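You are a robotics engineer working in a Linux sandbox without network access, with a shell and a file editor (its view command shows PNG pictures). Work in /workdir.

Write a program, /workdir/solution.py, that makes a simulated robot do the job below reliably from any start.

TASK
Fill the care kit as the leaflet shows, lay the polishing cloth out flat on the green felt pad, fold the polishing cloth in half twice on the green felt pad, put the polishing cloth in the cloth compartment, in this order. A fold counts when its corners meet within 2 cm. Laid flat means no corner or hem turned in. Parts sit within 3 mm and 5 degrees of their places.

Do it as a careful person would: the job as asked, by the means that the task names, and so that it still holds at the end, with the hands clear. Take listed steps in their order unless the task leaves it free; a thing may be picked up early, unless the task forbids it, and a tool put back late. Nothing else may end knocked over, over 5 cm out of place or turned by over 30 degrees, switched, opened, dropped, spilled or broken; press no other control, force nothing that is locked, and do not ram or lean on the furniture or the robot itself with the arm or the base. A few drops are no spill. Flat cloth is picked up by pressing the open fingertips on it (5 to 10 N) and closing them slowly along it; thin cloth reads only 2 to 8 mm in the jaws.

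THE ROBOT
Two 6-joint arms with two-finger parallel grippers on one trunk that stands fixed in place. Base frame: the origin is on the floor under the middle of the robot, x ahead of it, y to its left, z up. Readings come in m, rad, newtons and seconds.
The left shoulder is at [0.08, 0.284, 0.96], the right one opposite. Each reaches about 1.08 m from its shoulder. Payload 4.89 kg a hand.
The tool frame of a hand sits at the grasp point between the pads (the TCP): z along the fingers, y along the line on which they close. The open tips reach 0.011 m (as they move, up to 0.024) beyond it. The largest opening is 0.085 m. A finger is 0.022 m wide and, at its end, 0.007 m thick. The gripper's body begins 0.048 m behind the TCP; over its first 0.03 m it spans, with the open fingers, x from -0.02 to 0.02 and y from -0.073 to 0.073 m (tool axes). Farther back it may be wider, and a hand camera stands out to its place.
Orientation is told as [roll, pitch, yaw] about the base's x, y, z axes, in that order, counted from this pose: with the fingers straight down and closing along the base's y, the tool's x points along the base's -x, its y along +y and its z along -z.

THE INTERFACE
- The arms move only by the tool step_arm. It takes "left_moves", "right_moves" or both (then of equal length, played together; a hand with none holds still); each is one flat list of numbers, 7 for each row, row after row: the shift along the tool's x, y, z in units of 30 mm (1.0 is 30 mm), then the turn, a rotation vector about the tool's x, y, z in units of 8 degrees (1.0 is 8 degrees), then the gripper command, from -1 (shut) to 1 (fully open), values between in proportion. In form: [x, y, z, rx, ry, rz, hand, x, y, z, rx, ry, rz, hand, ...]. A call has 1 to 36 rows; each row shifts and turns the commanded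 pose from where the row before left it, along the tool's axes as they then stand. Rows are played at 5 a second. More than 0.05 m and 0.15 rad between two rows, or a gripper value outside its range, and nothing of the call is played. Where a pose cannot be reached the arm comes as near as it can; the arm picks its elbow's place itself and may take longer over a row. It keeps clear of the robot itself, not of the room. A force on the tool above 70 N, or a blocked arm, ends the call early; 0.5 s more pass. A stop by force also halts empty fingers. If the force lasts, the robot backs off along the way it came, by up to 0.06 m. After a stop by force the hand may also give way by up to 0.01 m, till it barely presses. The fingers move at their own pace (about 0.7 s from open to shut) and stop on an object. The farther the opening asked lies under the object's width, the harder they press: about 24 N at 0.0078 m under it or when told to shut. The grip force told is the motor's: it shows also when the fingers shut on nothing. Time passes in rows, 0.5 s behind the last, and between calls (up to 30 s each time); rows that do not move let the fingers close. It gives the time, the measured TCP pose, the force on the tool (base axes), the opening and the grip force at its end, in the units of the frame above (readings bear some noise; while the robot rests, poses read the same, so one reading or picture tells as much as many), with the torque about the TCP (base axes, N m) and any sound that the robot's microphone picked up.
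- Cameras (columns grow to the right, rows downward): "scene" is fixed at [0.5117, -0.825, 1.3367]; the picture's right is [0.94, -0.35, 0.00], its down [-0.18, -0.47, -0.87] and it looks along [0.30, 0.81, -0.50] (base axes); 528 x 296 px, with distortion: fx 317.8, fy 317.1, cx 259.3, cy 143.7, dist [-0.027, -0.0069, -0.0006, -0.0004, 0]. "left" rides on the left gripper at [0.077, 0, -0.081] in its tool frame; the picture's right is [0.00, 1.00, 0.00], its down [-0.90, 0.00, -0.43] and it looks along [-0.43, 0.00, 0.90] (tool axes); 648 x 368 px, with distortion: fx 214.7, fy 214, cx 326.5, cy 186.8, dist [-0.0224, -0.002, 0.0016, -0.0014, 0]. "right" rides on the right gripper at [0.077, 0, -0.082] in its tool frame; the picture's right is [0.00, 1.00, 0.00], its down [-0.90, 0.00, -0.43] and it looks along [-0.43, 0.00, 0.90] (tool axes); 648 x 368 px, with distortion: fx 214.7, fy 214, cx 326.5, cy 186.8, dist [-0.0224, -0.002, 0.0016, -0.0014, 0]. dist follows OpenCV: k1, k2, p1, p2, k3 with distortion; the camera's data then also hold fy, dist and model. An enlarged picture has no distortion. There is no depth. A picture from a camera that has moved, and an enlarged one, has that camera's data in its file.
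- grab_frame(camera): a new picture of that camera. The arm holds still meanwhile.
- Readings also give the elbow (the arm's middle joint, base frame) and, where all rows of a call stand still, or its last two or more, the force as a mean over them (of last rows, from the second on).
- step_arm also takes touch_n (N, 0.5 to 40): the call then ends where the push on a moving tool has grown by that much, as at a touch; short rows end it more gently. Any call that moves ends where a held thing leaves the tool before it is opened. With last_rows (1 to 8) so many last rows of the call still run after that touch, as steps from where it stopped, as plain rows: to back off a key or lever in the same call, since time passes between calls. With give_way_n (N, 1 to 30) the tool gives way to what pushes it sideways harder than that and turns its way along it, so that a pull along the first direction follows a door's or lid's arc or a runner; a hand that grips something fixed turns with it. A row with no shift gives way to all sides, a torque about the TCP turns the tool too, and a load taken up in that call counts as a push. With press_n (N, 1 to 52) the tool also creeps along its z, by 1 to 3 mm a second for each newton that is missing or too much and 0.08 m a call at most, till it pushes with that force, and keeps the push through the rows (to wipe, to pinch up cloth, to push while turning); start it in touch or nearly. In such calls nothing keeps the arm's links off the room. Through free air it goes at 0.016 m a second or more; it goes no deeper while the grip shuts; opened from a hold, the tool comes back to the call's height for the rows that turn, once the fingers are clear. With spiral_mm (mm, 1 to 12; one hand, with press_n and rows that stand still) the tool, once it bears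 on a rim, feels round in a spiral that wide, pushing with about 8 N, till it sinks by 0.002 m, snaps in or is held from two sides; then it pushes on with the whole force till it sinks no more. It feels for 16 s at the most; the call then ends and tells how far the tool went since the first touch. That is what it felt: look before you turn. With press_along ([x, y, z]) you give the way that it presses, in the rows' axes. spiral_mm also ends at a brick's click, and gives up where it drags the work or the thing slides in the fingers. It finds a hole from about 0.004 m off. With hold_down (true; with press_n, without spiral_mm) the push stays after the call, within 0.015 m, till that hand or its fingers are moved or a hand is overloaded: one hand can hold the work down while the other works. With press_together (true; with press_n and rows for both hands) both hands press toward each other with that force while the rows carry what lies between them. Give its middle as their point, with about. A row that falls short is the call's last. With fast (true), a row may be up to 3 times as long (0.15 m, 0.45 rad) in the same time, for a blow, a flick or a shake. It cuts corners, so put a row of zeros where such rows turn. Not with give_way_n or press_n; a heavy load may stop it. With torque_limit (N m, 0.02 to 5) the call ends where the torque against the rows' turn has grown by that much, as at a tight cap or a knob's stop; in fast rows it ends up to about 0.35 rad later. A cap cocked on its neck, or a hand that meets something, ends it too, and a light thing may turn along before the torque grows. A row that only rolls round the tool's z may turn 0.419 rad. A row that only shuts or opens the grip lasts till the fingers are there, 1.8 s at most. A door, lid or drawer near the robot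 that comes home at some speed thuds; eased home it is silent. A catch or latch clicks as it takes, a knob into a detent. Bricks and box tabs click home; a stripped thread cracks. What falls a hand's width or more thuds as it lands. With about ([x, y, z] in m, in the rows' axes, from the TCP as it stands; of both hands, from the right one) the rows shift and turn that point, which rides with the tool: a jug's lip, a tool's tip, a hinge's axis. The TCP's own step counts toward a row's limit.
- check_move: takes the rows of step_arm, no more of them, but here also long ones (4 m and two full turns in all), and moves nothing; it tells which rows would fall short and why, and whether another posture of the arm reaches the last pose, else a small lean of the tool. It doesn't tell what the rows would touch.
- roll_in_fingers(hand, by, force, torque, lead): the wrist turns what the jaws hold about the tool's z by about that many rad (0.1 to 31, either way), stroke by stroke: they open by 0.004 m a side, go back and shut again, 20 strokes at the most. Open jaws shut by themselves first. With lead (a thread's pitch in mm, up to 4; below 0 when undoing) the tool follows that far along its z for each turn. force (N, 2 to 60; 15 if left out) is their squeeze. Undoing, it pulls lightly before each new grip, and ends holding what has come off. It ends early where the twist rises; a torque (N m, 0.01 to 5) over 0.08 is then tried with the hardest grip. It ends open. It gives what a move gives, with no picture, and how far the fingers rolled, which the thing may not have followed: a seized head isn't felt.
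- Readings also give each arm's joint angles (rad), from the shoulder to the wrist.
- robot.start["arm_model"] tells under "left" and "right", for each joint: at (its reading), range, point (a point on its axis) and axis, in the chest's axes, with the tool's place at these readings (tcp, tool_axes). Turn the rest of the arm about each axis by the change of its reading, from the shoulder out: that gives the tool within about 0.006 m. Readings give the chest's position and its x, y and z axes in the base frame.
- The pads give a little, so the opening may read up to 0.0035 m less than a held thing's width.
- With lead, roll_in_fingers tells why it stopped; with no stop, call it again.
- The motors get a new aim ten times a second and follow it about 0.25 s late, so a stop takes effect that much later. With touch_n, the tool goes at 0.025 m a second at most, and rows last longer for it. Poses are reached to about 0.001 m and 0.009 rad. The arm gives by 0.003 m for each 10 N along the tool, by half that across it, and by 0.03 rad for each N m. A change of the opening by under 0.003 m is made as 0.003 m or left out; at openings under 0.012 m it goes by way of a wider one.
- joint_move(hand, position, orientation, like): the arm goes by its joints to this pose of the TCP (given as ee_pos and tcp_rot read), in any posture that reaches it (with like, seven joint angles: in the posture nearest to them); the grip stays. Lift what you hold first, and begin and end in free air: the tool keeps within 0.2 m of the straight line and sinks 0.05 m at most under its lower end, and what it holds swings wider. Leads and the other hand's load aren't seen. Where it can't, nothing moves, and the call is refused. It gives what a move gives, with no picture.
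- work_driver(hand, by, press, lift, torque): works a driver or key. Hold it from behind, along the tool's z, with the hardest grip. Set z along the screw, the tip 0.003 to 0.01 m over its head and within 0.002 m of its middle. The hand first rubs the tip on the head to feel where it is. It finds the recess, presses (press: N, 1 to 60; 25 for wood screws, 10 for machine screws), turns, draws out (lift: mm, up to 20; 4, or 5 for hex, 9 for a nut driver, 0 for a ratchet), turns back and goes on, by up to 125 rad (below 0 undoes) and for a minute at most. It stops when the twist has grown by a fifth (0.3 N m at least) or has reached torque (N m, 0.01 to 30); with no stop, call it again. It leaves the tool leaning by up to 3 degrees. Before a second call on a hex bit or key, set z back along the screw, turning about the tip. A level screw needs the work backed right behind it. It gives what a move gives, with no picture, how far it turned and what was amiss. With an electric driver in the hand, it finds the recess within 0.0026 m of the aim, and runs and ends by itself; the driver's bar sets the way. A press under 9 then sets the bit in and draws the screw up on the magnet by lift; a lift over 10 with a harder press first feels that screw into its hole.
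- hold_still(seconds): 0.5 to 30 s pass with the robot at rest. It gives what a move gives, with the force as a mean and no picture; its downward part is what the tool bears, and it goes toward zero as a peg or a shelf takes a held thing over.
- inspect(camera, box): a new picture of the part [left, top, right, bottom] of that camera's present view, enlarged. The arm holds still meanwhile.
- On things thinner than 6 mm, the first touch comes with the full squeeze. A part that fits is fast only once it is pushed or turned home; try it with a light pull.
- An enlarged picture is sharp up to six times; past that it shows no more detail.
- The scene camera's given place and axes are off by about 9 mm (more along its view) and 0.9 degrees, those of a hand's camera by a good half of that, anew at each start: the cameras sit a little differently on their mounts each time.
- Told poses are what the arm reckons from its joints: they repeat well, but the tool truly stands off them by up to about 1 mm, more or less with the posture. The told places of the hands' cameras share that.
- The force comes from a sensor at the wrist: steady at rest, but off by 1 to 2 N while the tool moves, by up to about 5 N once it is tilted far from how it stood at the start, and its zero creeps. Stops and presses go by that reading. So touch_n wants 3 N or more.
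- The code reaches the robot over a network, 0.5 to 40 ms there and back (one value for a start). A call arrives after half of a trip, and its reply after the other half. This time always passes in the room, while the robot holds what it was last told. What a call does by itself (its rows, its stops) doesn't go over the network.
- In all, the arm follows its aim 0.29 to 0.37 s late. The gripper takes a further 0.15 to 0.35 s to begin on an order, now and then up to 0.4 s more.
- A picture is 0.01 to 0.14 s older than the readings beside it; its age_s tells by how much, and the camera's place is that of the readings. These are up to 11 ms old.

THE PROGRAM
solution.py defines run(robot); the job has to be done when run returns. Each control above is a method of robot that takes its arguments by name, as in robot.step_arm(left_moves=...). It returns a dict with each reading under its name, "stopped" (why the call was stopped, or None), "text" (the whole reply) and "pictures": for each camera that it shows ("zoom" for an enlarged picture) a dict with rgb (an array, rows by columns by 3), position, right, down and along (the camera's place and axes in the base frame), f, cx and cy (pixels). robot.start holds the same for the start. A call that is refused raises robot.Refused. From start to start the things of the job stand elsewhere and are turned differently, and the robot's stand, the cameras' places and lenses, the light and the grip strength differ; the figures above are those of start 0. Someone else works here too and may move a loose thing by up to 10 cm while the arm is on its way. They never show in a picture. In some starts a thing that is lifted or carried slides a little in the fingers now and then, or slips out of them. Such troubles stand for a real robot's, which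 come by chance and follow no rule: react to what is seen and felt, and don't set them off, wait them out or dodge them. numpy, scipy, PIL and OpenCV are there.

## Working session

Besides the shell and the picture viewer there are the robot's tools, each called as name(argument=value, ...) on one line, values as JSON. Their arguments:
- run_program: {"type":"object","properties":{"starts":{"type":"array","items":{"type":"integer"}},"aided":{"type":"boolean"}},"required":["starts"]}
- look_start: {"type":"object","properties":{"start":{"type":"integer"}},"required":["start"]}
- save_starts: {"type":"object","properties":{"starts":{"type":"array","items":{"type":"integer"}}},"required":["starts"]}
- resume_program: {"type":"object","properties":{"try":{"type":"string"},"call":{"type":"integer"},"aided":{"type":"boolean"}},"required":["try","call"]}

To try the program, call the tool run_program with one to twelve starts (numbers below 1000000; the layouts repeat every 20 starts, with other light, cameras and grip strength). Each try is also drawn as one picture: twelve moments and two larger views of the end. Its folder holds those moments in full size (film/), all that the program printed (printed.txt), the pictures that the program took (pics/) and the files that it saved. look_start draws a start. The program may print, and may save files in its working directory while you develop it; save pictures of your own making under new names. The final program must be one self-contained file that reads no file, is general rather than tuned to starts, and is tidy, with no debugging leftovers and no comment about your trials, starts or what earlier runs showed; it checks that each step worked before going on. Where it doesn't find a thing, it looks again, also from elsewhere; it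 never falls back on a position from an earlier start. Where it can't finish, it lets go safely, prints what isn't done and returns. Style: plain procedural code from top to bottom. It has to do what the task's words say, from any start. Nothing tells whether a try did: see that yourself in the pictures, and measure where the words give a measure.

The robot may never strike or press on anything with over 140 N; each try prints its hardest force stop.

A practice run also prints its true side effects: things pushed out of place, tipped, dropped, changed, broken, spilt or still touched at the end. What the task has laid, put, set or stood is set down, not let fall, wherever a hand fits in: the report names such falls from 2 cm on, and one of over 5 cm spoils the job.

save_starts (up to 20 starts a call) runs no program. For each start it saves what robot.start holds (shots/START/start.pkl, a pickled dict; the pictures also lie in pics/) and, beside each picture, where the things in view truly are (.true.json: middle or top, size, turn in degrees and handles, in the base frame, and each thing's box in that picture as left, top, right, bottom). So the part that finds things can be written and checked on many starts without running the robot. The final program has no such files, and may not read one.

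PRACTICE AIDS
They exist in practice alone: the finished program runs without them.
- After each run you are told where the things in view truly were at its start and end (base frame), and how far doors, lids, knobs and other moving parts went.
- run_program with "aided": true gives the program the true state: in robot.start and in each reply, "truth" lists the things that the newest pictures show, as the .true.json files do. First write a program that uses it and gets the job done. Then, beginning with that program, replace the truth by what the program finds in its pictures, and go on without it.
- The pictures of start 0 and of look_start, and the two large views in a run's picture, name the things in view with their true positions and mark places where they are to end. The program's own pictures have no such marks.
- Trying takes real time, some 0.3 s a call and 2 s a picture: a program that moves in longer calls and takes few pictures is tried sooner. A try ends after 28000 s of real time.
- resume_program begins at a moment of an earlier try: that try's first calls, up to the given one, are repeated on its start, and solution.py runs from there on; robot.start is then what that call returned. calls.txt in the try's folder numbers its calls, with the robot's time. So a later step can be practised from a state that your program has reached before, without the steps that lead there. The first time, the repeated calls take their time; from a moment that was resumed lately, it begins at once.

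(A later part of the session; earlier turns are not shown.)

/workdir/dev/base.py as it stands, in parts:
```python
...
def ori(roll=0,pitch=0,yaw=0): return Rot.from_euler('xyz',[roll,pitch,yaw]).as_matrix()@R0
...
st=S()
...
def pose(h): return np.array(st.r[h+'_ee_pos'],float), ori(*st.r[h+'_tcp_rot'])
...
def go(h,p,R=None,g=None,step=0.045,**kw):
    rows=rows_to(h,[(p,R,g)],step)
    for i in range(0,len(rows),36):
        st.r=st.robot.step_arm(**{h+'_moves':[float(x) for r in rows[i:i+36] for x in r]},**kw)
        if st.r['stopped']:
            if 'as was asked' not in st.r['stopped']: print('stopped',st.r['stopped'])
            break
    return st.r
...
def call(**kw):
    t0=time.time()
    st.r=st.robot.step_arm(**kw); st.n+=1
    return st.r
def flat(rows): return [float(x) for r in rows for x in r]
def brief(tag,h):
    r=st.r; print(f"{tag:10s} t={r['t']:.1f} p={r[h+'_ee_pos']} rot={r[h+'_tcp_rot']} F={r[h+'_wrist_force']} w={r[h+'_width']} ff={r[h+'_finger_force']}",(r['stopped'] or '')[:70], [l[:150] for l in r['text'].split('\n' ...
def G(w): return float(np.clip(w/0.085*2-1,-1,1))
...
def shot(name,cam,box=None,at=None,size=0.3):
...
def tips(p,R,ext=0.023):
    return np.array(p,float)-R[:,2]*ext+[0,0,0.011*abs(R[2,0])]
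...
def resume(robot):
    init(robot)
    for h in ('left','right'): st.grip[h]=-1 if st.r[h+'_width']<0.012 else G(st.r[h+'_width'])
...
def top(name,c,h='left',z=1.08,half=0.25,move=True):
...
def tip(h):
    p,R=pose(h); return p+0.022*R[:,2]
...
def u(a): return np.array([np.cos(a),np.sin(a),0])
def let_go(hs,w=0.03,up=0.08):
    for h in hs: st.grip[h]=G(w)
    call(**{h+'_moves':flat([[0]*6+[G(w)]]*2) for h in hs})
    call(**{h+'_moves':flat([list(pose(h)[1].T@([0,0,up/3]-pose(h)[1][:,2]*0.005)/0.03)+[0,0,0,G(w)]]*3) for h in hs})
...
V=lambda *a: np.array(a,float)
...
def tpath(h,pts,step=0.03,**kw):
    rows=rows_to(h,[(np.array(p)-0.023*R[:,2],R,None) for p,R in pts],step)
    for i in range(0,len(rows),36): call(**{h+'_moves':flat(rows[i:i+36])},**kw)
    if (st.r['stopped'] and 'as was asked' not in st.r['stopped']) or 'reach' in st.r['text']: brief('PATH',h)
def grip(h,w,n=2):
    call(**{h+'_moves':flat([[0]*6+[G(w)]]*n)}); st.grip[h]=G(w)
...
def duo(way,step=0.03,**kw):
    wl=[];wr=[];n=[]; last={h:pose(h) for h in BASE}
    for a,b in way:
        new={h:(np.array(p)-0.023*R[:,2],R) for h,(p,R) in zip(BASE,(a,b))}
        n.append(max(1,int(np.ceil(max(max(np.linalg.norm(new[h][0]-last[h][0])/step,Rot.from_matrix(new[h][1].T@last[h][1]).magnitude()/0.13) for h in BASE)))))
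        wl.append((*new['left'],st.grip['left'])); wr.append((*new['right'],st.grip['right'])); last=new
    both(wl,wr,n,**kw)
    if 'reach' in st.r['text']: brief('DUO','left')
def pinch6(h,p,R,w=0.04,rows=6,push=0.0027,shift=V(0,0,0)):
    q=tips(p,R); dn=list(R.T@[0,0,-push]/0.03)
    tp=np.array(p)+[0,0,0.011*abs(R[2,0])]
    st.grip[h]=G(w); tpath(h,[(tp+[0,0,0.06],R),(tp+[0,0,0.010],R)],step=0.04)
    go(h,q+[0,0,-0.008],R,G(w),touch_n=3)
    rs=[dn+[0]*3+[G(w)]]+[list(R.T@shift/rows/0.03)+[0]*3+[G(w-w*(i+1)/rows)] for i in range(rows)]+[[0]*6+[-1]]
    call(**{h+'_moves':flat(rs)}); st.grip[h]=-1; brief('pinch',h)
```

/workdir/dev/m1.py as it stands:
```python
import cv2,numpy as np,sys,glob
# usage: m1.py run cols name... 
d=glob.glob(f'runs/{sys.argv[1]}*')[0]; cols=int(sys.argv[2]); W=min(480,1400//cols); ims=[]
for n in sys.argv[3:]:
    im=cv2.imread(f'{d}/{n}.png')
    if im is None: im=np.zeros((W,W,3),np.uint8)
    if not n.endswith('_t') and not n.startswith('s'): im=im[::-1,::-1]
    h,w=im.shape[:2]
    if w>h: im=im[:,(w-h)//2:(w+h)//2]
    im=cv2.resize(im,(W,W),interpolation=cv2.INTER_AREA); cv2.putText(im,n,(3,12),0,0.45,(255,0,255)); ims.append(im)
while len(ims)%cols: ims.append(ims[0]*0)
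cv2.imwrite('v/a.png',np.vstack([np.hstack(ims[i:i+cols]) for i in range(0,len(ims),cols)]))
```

View /workdir/v/a.png

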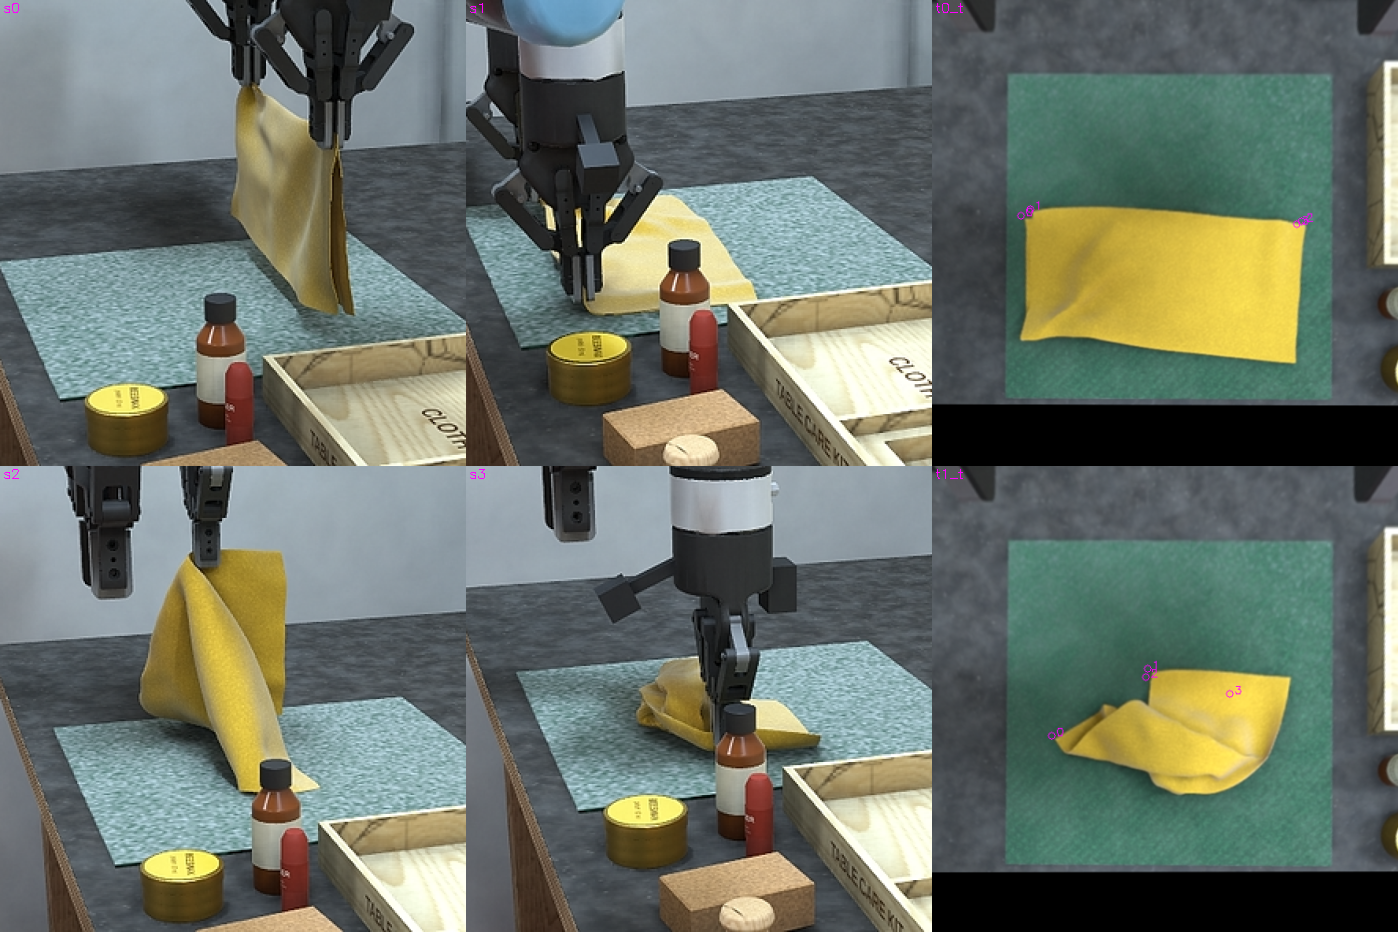

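View /workdir/start0/pics/000_scene.png

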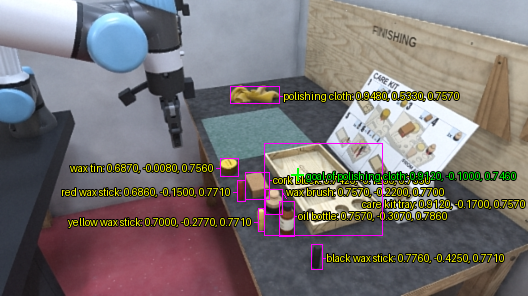

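```bash
cd /workdir
cat >> dev/base.py <<'E'
def pinch7(h,p,R,w=0.04,rows=6,press=10):
    q=tips(p,R); tp=np.array(p)+[0,0,0.011*abs(R[2,0])]
    st.grip[h]=G(w); tpath(h,[(tp+[0,0,0.06],R),(tp+[0,0,0.012],R)],step=0.04)
    go(h,q+[0,0,-0.008],R,G(w),touch_n=3)
    al=[float(x) for x in R.T@[0,0,-1]]
    call(**{h+'_moves':flat([[0]*6+[G(w)]]*3)},press_n=press,press_along=al); brief('press',h)
    rs=[[0]*6+[G(w-w*(i+1)/rows)] for i in range(rows)]+[[0]*6+[-1]]
    call(**{h+'_moves':flat(rs)},press_n=press,press_along=al); st.grip[h]=-1; brief('pinch',h)
E
cat > dev/e19.py <<'E'
def run(robot):
    resume(robot); t0=time.time(); P=V(0.795,0.065,0.743)
    R=ori(0,0,0)
    for k,(y,w,f) in enumerate([(0.16,0.045,10),(0.07,0.045,18),(-0.02,0.065,10)]):
        m=V(0.785,y,0.743)
        pinch7('left',m,R,w=w,press=f); a=tip('left')
        tpath('left',[(a+V(0,0,0.04),R)],step=0.02); brief('up','left'); shot(f's{k}','scene',at=a+[0,0,0.02],size=0.3); shot(f'c{k}','left',[226,110,426,310])
        tpath('left',[(a+V(0,0,0.004),R)],step=0.02); let_go(['left'],w=w)
    top('t1',P); print(time.time()-t0)
E
cat dev/base.py dev/e19.py > solution.py
```

```text
(no output)
```

resume_program(try="runs/026_start9", call=39, aided=true)

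```text
start 9: the program ran to its end; ended at 142 s after 33 calls; force stops 0; side effects: none; picture: runs/027_start9/film.png
truly, at the start (base frame, m): cork block middle [0.683, -0.308, 0.755], turned -81.0 degrees; wax tin middle [0.653, -0.19, 0.756], turned -100.0 degrees; wax brush middle [0.663, -0.402, 0.77], turned 107.0 degrees; oil bottle middle [0.723, -0.177, 0.786], turned -174.0 degrees; yellow wax stick middle [0.704, -0.62, 0.771], turned 46.0 degrees; red wax stick middle [0.72, -0.23, 0.771], turned -95.0 degrees; black wax stick middle [0.698, -0.546, 0.771], turned -170.0 degrees; polishing cloth middle [0.758, 0.36, 0.756], its own corners [[0.654, 0.396, 0.743], [0.664, 0.324, 0.751], [0.854, 0.337, 0.741], [0.802, 0.465, 0.741]], 30% lying open; green felt pad top [0.795, 0.065, 0.743], turned -90.0 degrees; cloth compartment top [0.862, -0.25, 0.746], turned -90.0 degrees; care kit tray middle [0.862, -0.32, 0.757], turned -90.0 degrees
truly, at the end (base frame, m): cork block middle [0.683, -0.308, 0.755], turned -81.0 degrees; wax tin middle [0.653, -0.19, 0.756], turned -100.0 degrees; wax brush middle [0.663, -0.402, 0.77], turned 107.0 degrees; oil bottle middle [0.723, -0.177, 0.786], turned -174.0 degrees; yellow wax stick middle [0.704, -0.62, 0.771], turned 46.0 degrees; red wax stick middle [0.72, -0.23, 0.771], turned -95.0 degrees; black wax stick middle [0.698, -0.546, 0.771], turned -170.0 degrees; polishing cloth middle [0.757, 0.061, 0.748], its own corners [[0.82, 0.194, 0.744], [0.825, 0.188, 0.745], [0.853, -0.035, 0.744], [0.811, -0.038, 0.746]], 44% lying open; green felt pad top [0.795, 0.065, 0.743], turned -90.0 degrees; cloth compartment top [0.862, -0.25, 0.746], turned -90.0 degrees; care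 kit tray middle [0.862, -0.32, 0.757], turned -90.0 degrees
press      t=85.2 p=[0.785, 0.1599, 0.7657] rot=[0.0, -0.005, -0.002] F=[-0.6, 0.2, 10.0] w=0.0456 ff=1.1  []
pinch      t=93.4 p=[0.7861, 0.1595, 0.7683] rot=[-0.002, -0.01, -0.002] F=[1.6, -0.7, 10.9] w=0.0052 ff=4.6  []
up         t=95.4 p=[0.7861, 0.1599, 0.804] rot=[0.005, 0.012, -0.002] F=[-0.2, -0.1, -0.6] w=0.0016 ff=33.9  []
    s0 [[0.813, 0.219, 0.744], [0.818, 0.19, 0.746], [0.837, -0.053, 0.744], [0.804, -0.076, 0.745]] 0.794 0.48
    c0 [[0.813, 0.219, 0.744], [0.818, 0.19, 0.746], [0.837, -0.053, 0.744], [0.804, -0.076, 0.745]] 0.794 0.48
press      t=104.6 p=[0.7856, 0.0692, 0.7656] rot=[0.002, -0.01, 0.0] F=[-1.9, 1.0, 15.6] w=0.0449 ff=2.6  []
pinch      t=112.7 p=[0.7869, 0.0697, 0.7684] rot=[0.0, -0.01, 0.002] F=[-0.2, 2.2, 18.6] w=0.0075 ff=6.2  []
up         t=114.7 p=[0.7856, 0.0693, 0.7997] rot=[-0.003, 0.01, -0.007] F=[-0.8, -1.2, -5.1] w=0.0004 ff=28.8  []
    s1 [[0.813, 0.219, 0.744], [0.818, 0.214, 0.745], [0.855, -0.024, 0.744], [0.804, -0.076, 0.745]] 0.78 0.49
    c1 [[0.813, 0.219, 0.744], [0.818, 0.214, 0.745], [0.855, -0.024, 0.744], [0.804, -0.076, 0.745]] 0.78 0.49
PATH       t=116.1 p=[0.7868, 0.0701, 0.7736] rot=[0.003, 0.0, 0.004] F=[-0.7, 0.0, 0.4] w=0.0 ff=20.8 stopped in row 2 (left hand): the held thing left the tool; the comman []
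press      t=123.9 p=[0.786, -0.0201, 0.7613] rot=[-0.002, 0.0, -0.006] F=[-2.7, 1.0, 9.2] w=0.066 ff=2.2  []
pinch      t=133.4 p=[0.7863, -0.019, 0.7682] rot=[0.0, -0.002, -0.003] F=[0.0, 4.3, 10.9] w=0.0032 ff=5.2  []
up         t=134.7 p=[0.7853, -0.0201, 0.804] rot=[0.002, 0.003, -0.003] F=[-0.3, 0.4, -0.8] w=0.0032 ff=5.3  []
    s2 [[0.82, 0.194, 0.744], [0.825, 0.188, 0.745], [0.85, -0.02, 0.784], [0.808, -0.039, 0.745]] 0.805 0.42
    c2 [[0.82, 0.194, 0.744], [0.825, 0.188, 0.745], [0.85, -0.02, 0.784], [0.808, -0.039, 0.745]] 0.805 0.42
    t1 [[0.82, 0.194, 0.744], [0.825, 0.188, 0.745], [0.853, -0.035, 0.744], [0.811, -0.038, 0.746]] 0.773 0.44
200.34569692611694
```

```bash
cd /workdir && python dev/m1.py 027_start9 4 s0 s1 s2 t1_t c0 c1 c2
```

```text
(no output)
```

View /workdir/v/a.png

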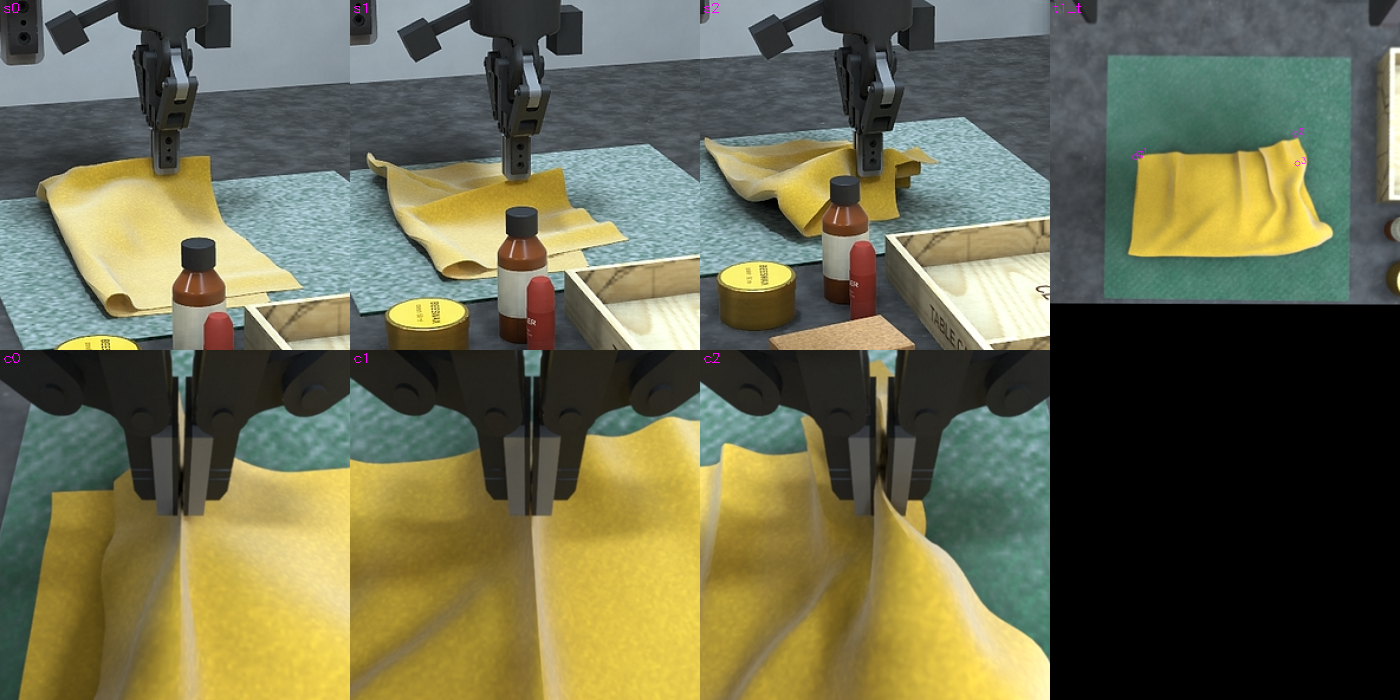

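```bash
cd /workdir
cat > dev/e20.py <<'E'
def run(robot):
    resume(robot); t0=time.time(); P=V(0.795,0.065,0.743)
    R=ori(0,0,-0.06); X=u(-0.06)
    m=V(0.672,0.078,0.743)+0.014*X
    pinch6('left',m,R,w=0.045); a=tip('left')
    go('right',[0.62,-0.25,0.93],ori(0,-0.6,1.2))
    for k,(dx,z) in enumerate([(0.01,0.05),(0.03,0.10)]):
        tpath('left',[(a+dx*X+V(0,0,z),R)],step=0.02); shot(f's{k}','scene',at=a+[0.05,0,0.03],size=0.35); shot(f'c{k}','right',at=a+[0.05,0,0.03],size=0.4)
    tpath('left',[(a+0.01*X+V(0,0,0.04),R)],step=0.02); let_go(['left'],w=0.03); shot('s2','scene',at=a+[0.05,0,0.03],size=0.35)
    top('t0',P)
    m=m+0.06*X
    pinch6('left',m,R,w=0.07,rows=8); a=tip('left')
    tpath('left',[(a+V(0,0,0.08),R),(a+V(0,0.06,0.17),R)],step=0.02); shot('s3','scene',at=a+[0,0,0.05],size=0.4)
    tpath('left',[(a+V(0,0.06+y,z),R) for y,z in [(0,0.135),(-0.03,0.125),(-0.09,0.08),(-0.17,0.008)]],step=0.015); shot('s4','scene',at=a,size=0.4)
    let_go(['left'])
    top('t1',P); print(time.time()-t0)
E
cat dev/base.py dev/e20.py > solution.py
```

```text
(no output)
```

resume_program(try="runs/026_start9", call=39, aided=true)

```text
start 9: the program ran to its end; ended at 124 s after 28 calls; force stops 0; side effects: none; picture: runs/028_start9/film.png
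truly, at the start (base frame, m): cork block middle [0.683, -0.308, 0.755], turned -81.0 degrees; wax tin middle [0.653, -0.19, 0.756], turned -100.0 degrees; wax brush middle [0.663, -0.402, 0.77], turned 107.0 degrees; oil bottle middle [0.723, -0.177, 0.786], turned -174.0 degrees; yellow wax stick middle [0.704, -0.62, 0.771], turned 46.0 degrees; red wax stick middle [0.72, -0.23, 0.771], turned -95.0 degrees; black wax stick middle [0.698, -0.546, 0.771], turned -170.0 degrees; polishing cloth middle [0.758, 0.36, 0.756], its own corners [[0.654, 0.396, 0.743], [0.664, 0.324, 0.751], [0.854, 0.337, 0.741], [0.802, 0.465, 0.741]], 30% lying open; green felt pad top [0.795, 0.065, 0.743], turned -90.0 degrees; cloth compartment top [0.862, -0.25, 0.746], turned -90.0 degrees; care kit tray middle [0.862, -0.32, 0.757], turned -90.0 degrees
truly, at the end (base frame, m): cork block middle [0.683, -0.308, 0.755], turned -81.0 degrees; wax tin middle [0.653, -0.19, 0.756], turned -100.0 degrees; wax brush middle [0.663, -0.402, 0.77], turned 107.0 degrees; oil bottle middle [0.723, -0.177, 0.786], turned -174.0 degrees; yellow wax stick middle [0.704, -0.62, 0.771], turned 46.0 degrees; red wax stick middle [0.72, -0.23, 0.771], turned -95.0 degrees; black wax stick middle [0.698, -0.546, 0.771], turned -170.0 degrees; polishing cloth middle [0.735, -0.029, 0.757], its own corners [[0.801, 0.062, 0.744], [0.782, 0.028, 0.758], [0.77, -0.073, 0.744], [0.772, 0.018, 0.744]], 25% lying open; green felt pad top [0.795, 0.065, 0.743], turned -90.0 degrees; cloth compartment top [0.862, -0.25, 0.746], turned -90.0 degrees; care kit tray middle [0.862, -0.32, 0.757], turned -90.0 degrees
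pinch      t=87.1 p=[0.6867, 0.0772, 0.7683] rot=[0.003, -0.007, -0.063] F=[-0.3, -0.5, 10.1] w=0.002 ff=12.5  []
    s0 [[0.805, 0.217, 0.744], [0.807, 0.196, 0.746], [0.794, -0.06, 0.745], [0.79, -0.069, 0.745]] 0.807 0.44
    c0 [[0.805, 0.217, 0.744], [0.807, 0.196, 0.746], [0.794, -0.06, 0.745], [0.79, -0.069, 0.745]] 0.807 0.44
    s1 [[0.779, 0.195, 0.744], [0.787, 0.167, 0.746], [0.787, -0.016, 0.745], [0.778, -0.041, 0.745]] 0.862 0.31
    c1 [[0.779, 0.195, 0.744], [0.787, 0.167, 0.746], [0.787, -0.016, 0.745], [0.778, -0.041, 0.745]] 0.862 0.31
    s2 [[0.779, 0.195, 0.744], [0.786, 0.167, 0.746], [0.788, -0.016, 0.745], [0.778, -0.041, 0.745]] 0.806 0.34
    t0 [[0.779, 0.195, 0.744], [0.786, 0.167, 0.746], [0.788, -0.016, 0.745], [0.778, -0.041, 0.745]] 0.806 0.34
pinch      t=111.6 p=[0.7483, 0.0724, 0.7684] rot=[0.0, -0.009, -0.065] F=[0.9, -1.3, 20.1] w=0.0036 ff=12.4  []
    s3 [[0.796, 0.118, 0.799], [0.776, 0.142, 0.838], [0.756, 0.073, 0.896], [0.776, 0.098, 0.806]] 0.968 0.09
    s4 [[0.804, 0.058, 0.744], [0.78, 0.025, 0.759], [0.77, -0.073, 0.744], [0.772, 0.018, 0.744]] 0.819 0.19
    t1 [[0.801, 0.062, 0.744], [0.782, 0.028, 0.758], [0.77, -0.073, 0.744], [0.772, 0.018, 0.744]] 0.788 0.25
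138.76214981079102
```

```bash
cd /workdir && python dev/m1.py 028_start9 4 s0 c0 s1 c1 s2 t0_t s3 s4 t1_t
```

```text
(no output)
```

View /workdir/v/a.png

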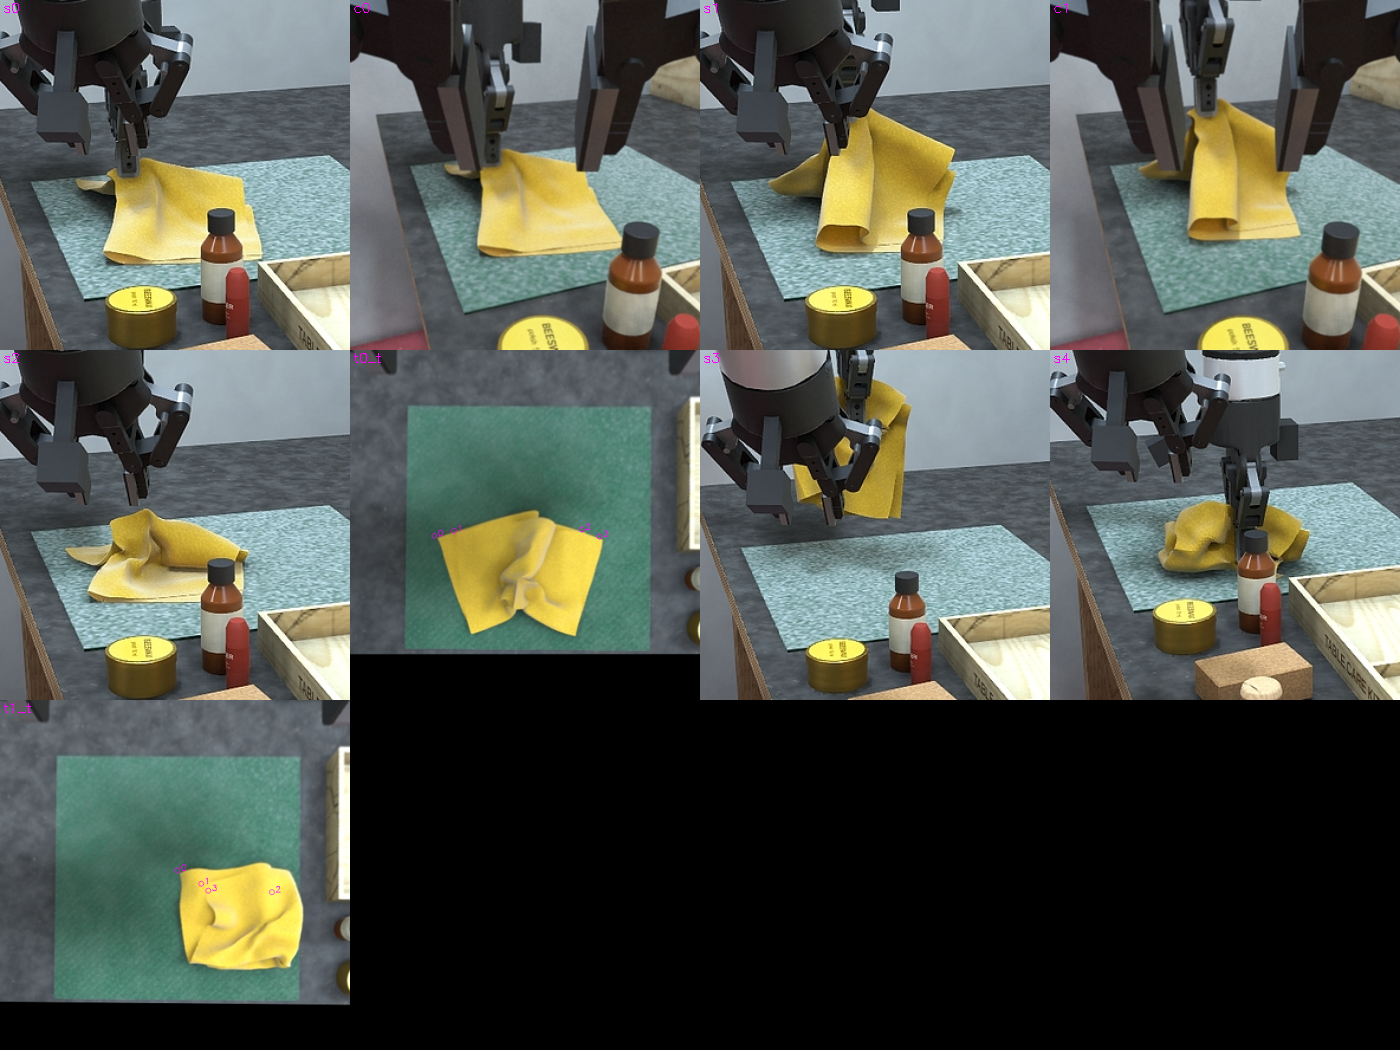

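```bash
cd /workdir
cat > dev/e21.py <<'E'
def lean(yaw,tx,ty):
    return Rot.from_rotvec([ty,-tx,0]).as_matrix()@ori(0,0,yaw)
def run(robot):
    resume(robot); t0=time.time(); P=V(0.795,0.065,0.743); ex=P[0]-0.2
    a=tip('left'); b=tip('right'); d=np.linalg.norm(a-b); m0=(a+b)/2; print('d',d)
    xm=ex-0.025+0.145; y0=P[1]-0.11
    def W(x,y,z,ang,t=0.0):
        c=V(x,y,0.745+z); e=u(np.pi/2+ang)*d/2
        return ((c+e,lean(-np.pi/2+ang,0,-t)),(c-e,lean(np.pi/2+ang,0,t)))
    way=[W(m0[0]+(xm-m0[0])*s,m0[1]+(y0-m0[1])*s,0.17,-np.pi/2*s,0.25*s) for s in np.linspace(0.125,1,8)]
    duo(way,step=0.02); brief('rot','left'); brief('rot','right'); shot('s0','scene',at=P+[0,0,0.05],size=0.5)
    duo([W(xm,y0+y,z,-np.pi/2,0.25) for y,z in [(0,0.135),(0.03,0.125),(0.09,0.08),(0.17,0.008)]],step=0.015); brief('lay','left'); shot('s1','scene',at=P,size=0.5)
    let_go(['left','right']); go('right',[0.5,P[1]-0.35,0.95],ori())
    top('t0',P-[0.06,0,0]); print(time.time()-t0)
E
cat dev/base.py dev/e21.py > solution.py
```

```text
(no output)
```

resume_program(try="runs/026_start9", call=31, aided=true)

```text
start 9: the program ran to its end; ended at 83 s after 10 calls; force stops 0; side effects: none; picture: runs/029_start9/film.png
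truly, at the start (base frame, m): cork block middle [0.683, -0.308, 0.755], turned -81.0 degrees; wax tin middle [0.653, -0.19, 0.756], turned -100.0 degrees; wax brush middle [0.663, -0.402, 0.77], turned 107.0 degrees; oil bottle middle [0.723, -0.177, 0.786], turned -174.0 degrees; yellow wax stick middle [0.704, -0.62, 0.771], turned 46.0 degrees; red wax stick middle [0.72, -0.23, 0.771], turned -95.0 degrees; black wax stick middle [0.698, -0.546, 0.771], turned -170.0 degrees; polishing cloth middle [0.758, 0.36, 0.756], its own corners [[0.654, 0.396, 0.743], [0.664, 0.324, 0.751], [0.854, 0.337, 0.741], [0.802, 0.465, 0.741]], 30% lying open; green felt pad top [0.795, 0.065, 0.743], turned -90.0 degrees; cloth compartment top [0.862, -0.25, 0.746], turned -90.0 degrees; care kit tray middle [0.862, -0.32, 0.757], turned -90.0 degrees
truly, at the end (base frame, m): cork block middle [0.683, -0.308, 0.755], turned -81.0 degrees; wax tin middle [0.653, -0.19, 0.756], turned -100.0 degrees; wax brush middle [0.663, -0.402, 0.77], turned 107.0 degrees; oil bottle middle [0.723, -0.177, 0.786], turned -174.0 degrees; yellow wax stick middle [0.704, -0.62, 0.771], turned 46.0 degrees; red wax stick middle [0.72, -0.23, 0.771], turned -95.0 degrees; black wax stick middle [0.698, -0.546, 0.771], turned -170.0 degrees; polishing cloth middle [0.714, 0.066, 0.745], its own corners [[0.858, -0.002, 0.744], [0.855, -0.002, 0.746], [0.57, 0.0, 0.721], [0.57, 0.017, 0.724]], 49% lying open; green felt pad top [0.795, 0.065, 0.743], turned -90.0 degrees; cloth compartment top [0.862, -0.25, 0.746], turned -90.0 degrees; care kit tray middle [0.862, -0.32, 0.757], turned -90.0 degrees
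d 0.2537070081206808
rot        t=70.6 p=[0.843, -0.0395, 0.9382] rot=[0.25, 0.002, -3.137] F=[-0.5, 0.9, 0.0] w=0.002 ff=28.8  []
rot        t=70.6 p=[0.5881, -0.0512, 0.9355] rot=[0.248, -0.007, 0.002] F=[0.5, -0.1, -0.7] w=0.002 ff=30.8  []
    s0 [[0.865, -0.028, 0.785], [0.859, -0.052, 0.792], [0.57, -0.059, 0.778], [0.574, -0.048, 0.783]] 0.927 0.1
lay        t=75.3 p=[0.8414, 0.1306, 0.7759] rot=[0.248, 0.0, 3.138] F=[-0.3, 0.4, 1.1] w=0.002 ff=28.2  []
    s1 [[0.858, -0.002, 0.744], [0.856, -0.002, 0.746], [0.57, 0.0, 0.721], [0.57, 0.017, 0.724]] 0.765 0.47
    t0 [[0.858, -0.002, 0.744], [0.855, -0.002, 0.746], [0.57, 0.0, 0.721], [0.57, 0.017, 0.724]] 0.761 0.49
43.95528030395508
```

```bash
cd /workdir && python dev/m1.py 029_start9 3 s0 s1 t0_t; tail -n 12 runs/029_start9/calls.txt
```

```text
30 63.4 s step_arm
31 66.1 s step_arm
32 70.6 s step_arm
33 70.6 s grab_frame
34 70.6 s inspect
35 75.3 s step_arm
36 75.3 s inspect
37 77.0 s step_arm
38 78.3 s step_arm
39 81.0 s step_arm
40 82.6 s step_arm
41 82.6 s inspect
```

View /workdir/v/a.png

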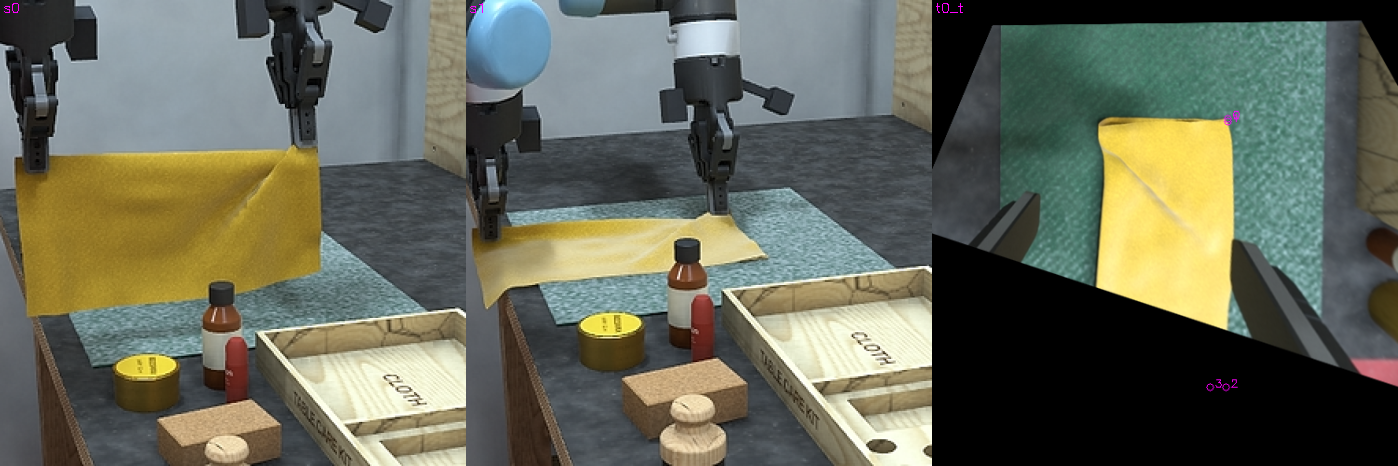

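```bash
cd /workdir
cat >> dev/base.py <<'E'
def lean(yaw,tx,ty=0):
    return Rot.from_rotvec([ty,-tx,0]).as_matrix()@ori(0,0,yaw)
E
cat > dev/e22.py <<'E'
def run(robot):
    resume(robot); t0=time.time(); P=V(0.795,0.065,0.743); ex=P[0]-0.2; y=0.074; yw=-np.pi/2
    st.grip['left']=G(0.055)
    tpath('left',[(V(0.7,y,0.9),lean(yw,0)),(V(ex-0.06,y,0.85),lean(yw,0.9)),(V(ex-0.06,y,0.732),lean(yw,1.35)),(V(ex-0.003,y,0.732),lean(yw,1.35))],step=0.04); brief('at','left')
    go('right',[0.6,-0.25,0.90],ori(0,-0.9,1.4))
    shot('c0','right',at=[ex,y,0.74],size=0.25)
    p,R=pose('left'); call(left_moves=flat([list(R.T@V(-0.001,0,0.004)/0.03)+[0,0,0,G(w)] for w in (0.04,0.025,0.01,0)]+[[0]*6+[-1]]*2)); st.grip['left']=-1; brief('grip','left')
    shot('c1','right',at=[ex,y,0.74],size=0.25)
    hx=0.712; r=0.122
    A=lambda a,t,r=r: (V(hx-r*np.cos(a),y,0.752+r*np.sin(a)),lean(yw,t))
    tpath('left',[A(0.4,1.0),A(0.8,0.7),A(1.2,0.35),A(1.57,0.0)],step=0.02); shot('c2','right',at=[hx,y,0.8],size=0.35)
    tpath('left',[A(1.95,-0.15,0.12),A(2.35,-0.2,0.118)],step=0.02); shot('c3','right',at=[hx+0.05,y,0.8],size=0.35); brief('mid','left')
    tpath('left',[A(2.75,-0.1,0.12),A(3.1,0,0.125)],step=0.02); shot('c4','right',at=[hx+0.05,y,0.78],size=0.35); brief('end','left')
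    let_go(['left'],w=0.04); shot('c5','right',at=[hx+0.05,y,0.78],size=0.35)
    go('right',[0.5,P[1]-0.35,0.95],ori())
    top('t0',P); print(time.time()-t0)
E
cat dev/base.py dev/e22.py > solution.py
```

```text
(no output)
```

resume_program(try="runs/029_start9", call=39, aided=true)

```text
start 9: the program ran to its end; ended at 108 s after 17 calls; force stops 0; side effects: none; picture: runs/030_start9/film.png
truly, at the start (base frame, m): cork block middle [0.683, -0.308, 0.755], turned -81.0 degrees; wax tin middle [0.653, -0.19, 0.756], turned -100.0 degrees; wax brush middle [0.663, -0.402, 0.77], turned 107.0 degrees; oil bottle middle [0.723, -0.177, 0.786], turned -174.0 degrees; yellow wax stick middle [0.704, -0.62, 0.771], turned 46.0 degrees; red wax stick middle [0.72, -0.23, 0.771], turned -95.0 degrees; black wax stick middle [0.698, -0.546, 0.771], turned -170.0 degrees; polishing cloth middle [0.758, 0.36, 0.756], its own corners [[0.654, 0.396, 0.743], [0.664, 0.324, 0.751], [0.854, 0.337, 0.741], [0.802, 0.465, 0.741]], 30% lying open; green felt pad top [0.795, 0.065, 0.743], turned -90.0 degrees; cloth compartment top [0.862, -0.25, 0.746], turned -90.0 degrees; care kit tray middle [0.862, -0.32, 0.757], turned -90.0 degrees
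truly, at the end (base frame, m): cork block middle [0.683, -0.308, 0.755], turned -81.0 degrees; wax tin middle [0.653, -0.19, 0.756], turned -100.0 degrees; wax brush middle [0.663, -0.402, 0.77], turned 107.0 degrees; oil bottle middle [0.723, -0.177, 0.786], turned -174.0 degrees; yellow wax stick middle [0.704, -0.62, 0.771], turned 46.0 degrees; red wax stick middle [0.72, -0.23, 0.771], turned -95.0 degrees; black wax stick middle [0.698, -0.546, 0.771], turned -170.0 degrees; polishing cloth middle [0.793, 0.065, 0.747], its own corners [[0.857, -0.002, 0.744], [0.855, -0.004, 0.745], [0.871, -0.004, 0.744], [0.868, 0.012, 0.753]], 27% lying open; green felt pad top [0.795, 0.065, 0.743], turned -90.0 degrees; cloth compartment top [0.862, -0.25, 0.746], turned -90.0 degrees; care kit tray middle [0.862, -0.32, 0.757], turned -90.0 degrees
at         t=86.7 p=[0.5693, 0.0737, 0.7382] rot=[1.347, -0.002, -1.57] F=[1.0, 4.2, -1.5] w=0.0549 ff=0.1  []
    c0 [[0.858, -0.002, 0.744], [0.855, -0.002, 0.746], [0.57, 0.0, 0.721], [0.57, 0.017, 0.724]] 0.761 0.49
grip       t=91.7 p=[0.5651, 0.0735, 0.7534] rot=[1.347, -0.002, -1.571] F=[1.7, 4.1, -1.5] w=0.002 ff=34.0  []
    c1 [[0.858, -0.002, 0.744], [0.855, -0.002, 0.746], [0.562, -0.002, 0.733], [0.589, 0.032, 0.72]] 0.76 0.5
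    c2 [[0.857, -0.002, 0.744], [0.855, -0.002, 0.746], [0.752, 0.01, 0.894], [0.676, 0.05, 0.863]] 0.898 0.28
    c3 [[0.857, -0.002, 0.744], [0.855, -0.002, 0.746], [0.828, 0.003, 0.846], [0.758, 0.051, 0.83]] 0.859 0.25
mid        t=97.0 p=[0.7993, 0.0747, 0.8585] rot=[-0.201, 0.005, -1.574] F=[-0.6, 0.1, 0.1] w=0.002 ff=33.7  []
    c4 [[0.857, -0.002, 0.744], [0.855, -0.003, 0.746], [0.846, -0.006, 0.777], [0.805, 0.038, 0.746]] 0.781 0.25
end        t=98.9 p=[0.8367, 0.0734, 0.78] rot=[0.0, -0.004, -1.574] F=[-0.8, -0.2, 0.2] w=0.002 ff=33.6  []
    c5 [[0.857, -0.002, 0.744], [0.855, -0.004, 0.745], [0.871, -0.004, 0.744], [0.868, 0.012, 0.753]] 0.765 0.27
    t0 [[0.857, -0.002, 0.744], [0.855, -0.004, 0.745], [0.871, -0.004, 0.744], [0.868, 0.012, 0.753]] 0.765 0.27
65.59874534606934
```

```bash
cd /workdir && python dev/m1.py 030_start9 4 c0 c1 c2 c3 c4 c5 t0_t
```

```text
(no output)
```

View /workdir/v/a.png

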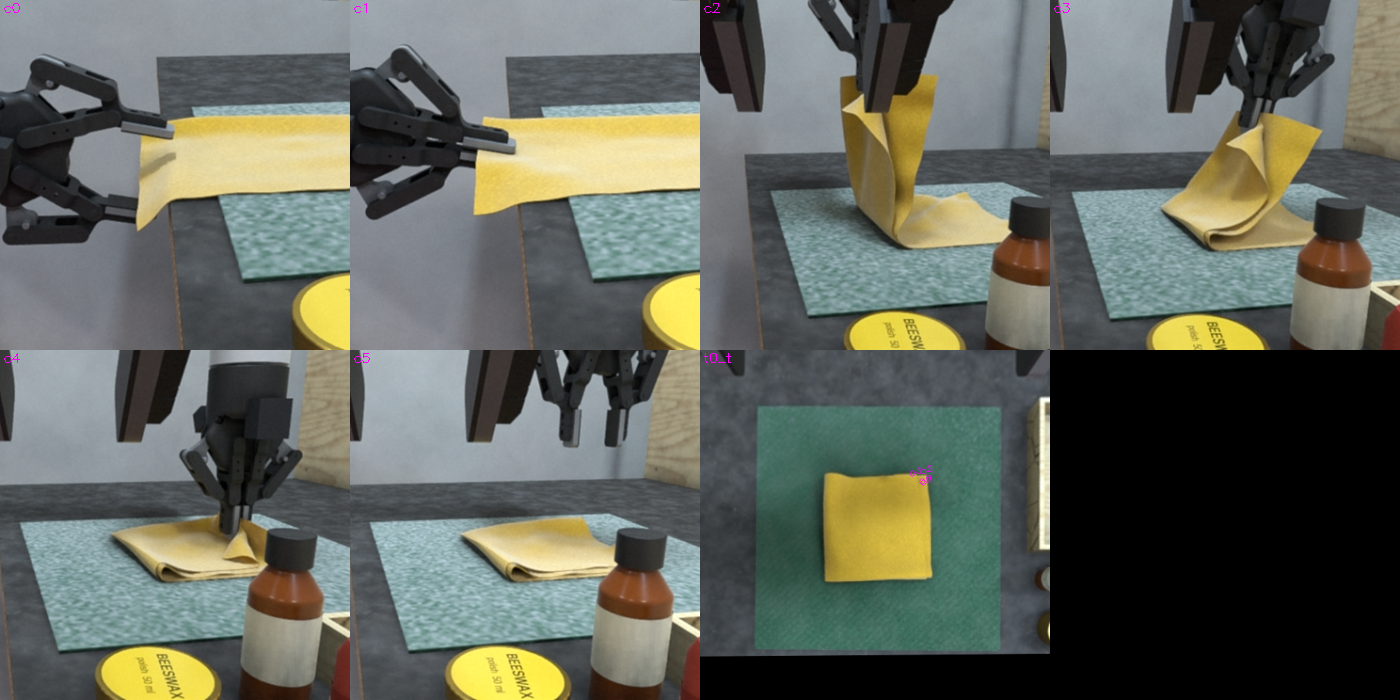

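```bash
cd /workdir
tail -n 6 runs/030_start9/calls.txt
cat > dev/e23.py <<'E'
def run(robot):
    resume(robot); t0=time.time(); P=V(0.795,0.065,0.743); C=V(0.862,-0.25,0.746); y=0.068; yw=np.pi/2
    go('left',[0.78,0.36,0.86],ori(0,-0.9,-1.7),1)
    shot('c0','left',at=[0.73,y,0.75],size=0.12)
    th=np.radians(35); R=lean(yw,th); cl=V(np.cos(th),0,np.sin(th)); w=0.034; nose=0.717
    foot=V(nose-0.004,y,0.743+0.007*np.sin(th)+0.0012)
    st.grip['right']=G(w); ext=0.003*R[:,2]
    tpath('right',[(V(0.65,y,0.88),R),(foot+cl*w/2+ext+V(-0.01,0,0.01),R),(foot+cl*w/2+ext+V(-0.01,0,0),R)],step=0.04)
    tpath('right',[(foot+cl*w/2+ext+V(0.008,0,0),R)],step=0.005); brief('at','right')
    shot('c1','left',at=[0.73,y,0.75],size=0.12)
    p,R=pose('right'); call(right_moves=flat([list(R.T@V(0.002,0,-0.0005)/0.03)+[0,0,0,G(w*(1-k/4))] for k in (1,2,3,4)]+[[0]*6+[-1]]*2)); st.grip['right']=-1; brief('grip','right')
    shot('c2','left',at=[0.73,y,0.75],size=0.12)
    a=tip('right')
    tpath('right',[(a+V(0.02,0,0.08),lean(yw,0.3)),(a+V(0.08,0,0.19),lean(yw,0.1))],step=0.02); shot('s0','scene',at=a+[0.08,0,0.1],size=0.35); brief('up','right')
    tpath('right',[(V(C[0]+0.075,C[1],0.96),lean(yw,0.1))],step=0.025)
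    tpath('right',[(C+V(x,0,z),lean(yw,t)) for x,z,t in [(0.075,0.145,0.1),(0.05,0.128,0.2),(0,0.085,0.3),(-0.068,0.015,0.3)]],step=0.015); shot('s1','scene',at=C,size=0.35); brief('lay','right')
    let_go(['right'],w=0.025)
    top('t0',C,h='right'); shot('s2','scene',at=C,size=0.3); print(time.time()-t0)
E
cat dev/base.py dev/e23.py > solution.py
```

```text
51 100.6 s step_arm
52 101.9 s step_arm
53 101.9 s inspect
54 105.0 s step_arm
55 108.1 s step_arm
56 108.1 s inspect
```

resume_program(try="runs/030_start9", call=55, aided=true)

```text
start 9: the program ran to its end; ended at 137 s after 18 calls; force stops 0; side effects: none; picture: runs/031_start9/film.png
truly, at the start (base frame, m): cork block middle [0.683, -0.308, 0.755], turned -81.0 degrees; wax tin middle [0.653, -0.19, 0.756], turned -100.0 degrees; wax brush middle [0.663, -0.402, 0.77], turned 107.0 degrees; oil bottle middle [0.723, -0.177, 0.786], turned -174.0 degrees; yellow wax stick middle [0.704, -0.62, 0.771], turned 46.0 degrees; red wax stick middle [0.72, -0.23, 0.771], turned -95.0 degrees; black wax stick middle [0.698, -0.546, 0.771], turned -170.0 degrees; polishing cloth middle [0.758, 0.36, 0.756], its own corners [[0.654, 0.396, 0.743], [0.664, 0.324, 0.751], [0.854, 0.337, 0.741], [0.802, 0.465, 0.741]], 30% lying open; green felt pad top [0.795, 0.065, 0.743], turned -90.0 degrees; cloth compartment top [0.862, -0.25, 0.746], turned -90.0 degrees; care kit tray middle [0.862, -0.32, 0.757], turned -90.0 degrees
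truly, at the end (base frame, m): cork block middle [0.683, -0.308, 0.755], turned -81.0 degrees; wax tin middle [0.653, -0.19, 0.756], turned -100.0 degrees; wax brush middle [0.663, -0.402, 0.77], turned 107.0 degrees; oil bottle middle [0.723, -0.177, 0.786], turned -174.0 degrees; yellow wax stick middle [0.704, -0.62, 0.771], turned 46.0 degrees; red wax stick middle [0.72, -0.23, 0.771], turned -95.0 degrees; black wax stick middle [0.698, -0.546, 0.771], turned -170.0 degrees; polishing cloth middle [0.85, -0.251, 0.749], its own corners [[0.913, -0.324, 0.747], [0.916, -0.32, 0.747], [0.925, -0.322, 0.747], [0.921, -0.304, 0.755]], 26% lying open; green felt pad top [0.795, 0.065, 0.743], turned -90.0 degrees; cloth compartment top [0.859, -0.249, 0.746], turned -89.0 degrees; care kit tray middle [0.86, -0.319, 0.757], turned -89.0 degrees; leaflet middle [1.152, -0.283, 0.873], turned -90.0 degrees
    c0 [[0.857, -0.002, 0.744], [0.855, -0.004, 0.745], [0.871, -0.004, 0.744], [0.868, 0.012, 0.753]] 0.765 0.27
at         t=117.2 p=[0.7216, 0.0681, 0.776] rot=[-0.602, 0.0, 1.576] F=[-4.5, -0.5, 7.3] w=0.0345 ff=1.8  []
    c1 [[0.857, -0.002, 0.744], [0.855, -0.004, 0.745], [0.871, -0.004, 0.744], [0.868, 0.012, 0.753]] 0.765 0.27
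grip       t=119.1 p=[0.7313, 0.0675, 0.7718] rot=[-0.607, 0.002, 1.574] F=[0.4, -0.1, 2.9] w=0.0036 ff=14.3  []
    c2 [[0.858, -0.002, 0.744], [0.857, -0.004, 0.745], [0.873, -0.004, 0.744], [0.869, 0.012, 0.753]] 0.766 0.25
    s0 [[0.793, 0.006, 0.81], [0.81, 0.001, 0.81], [0.814, -0.004, 0.806], [0.833, 0.013, 0.811]] 0.956 0.07
up         t=122.2 p=[0.8221, 0.0681, 0.9659] rot=[-0.101, 0.002, 1.571] F=[0.3, -0.9, 0.2] w=0.0032 ff=12.6  []
    s1 [[0.914, -0.325, 0.747], [0.917, -0.321, 0.747], [0.926, -0.323, 0.747], [0.922, -0.305, 0.755]] 0.774 0.25
lay        t=130.6 p=[0.7883, -0.2496, 0.7834] rot=[-0.302, -0.002, 1.571] F=[0.7, -0.2, 0.8] w=0.0036 ff=13.3  []
    t0 [[0.913, -0.324, 0.747], [0.916, -0.32, 0.747], [0.925, -0.322, 0.747], [0.921, -0.304, 0.755]] 0.766 0.26
    s2 [[0.913, -0.324, 0.747], [0.916, -0.32, 0.747], [0.925, -0.322, 0.747], [0.921, -0.304, 0.755]] 0.766 0.26
78.5154926776886
```

```bash
cd /workdir && python dev/m1.py 031_start9 4 c0 c1 c2 s0 s1 s2 t0_t
```

```text
(no output)
```

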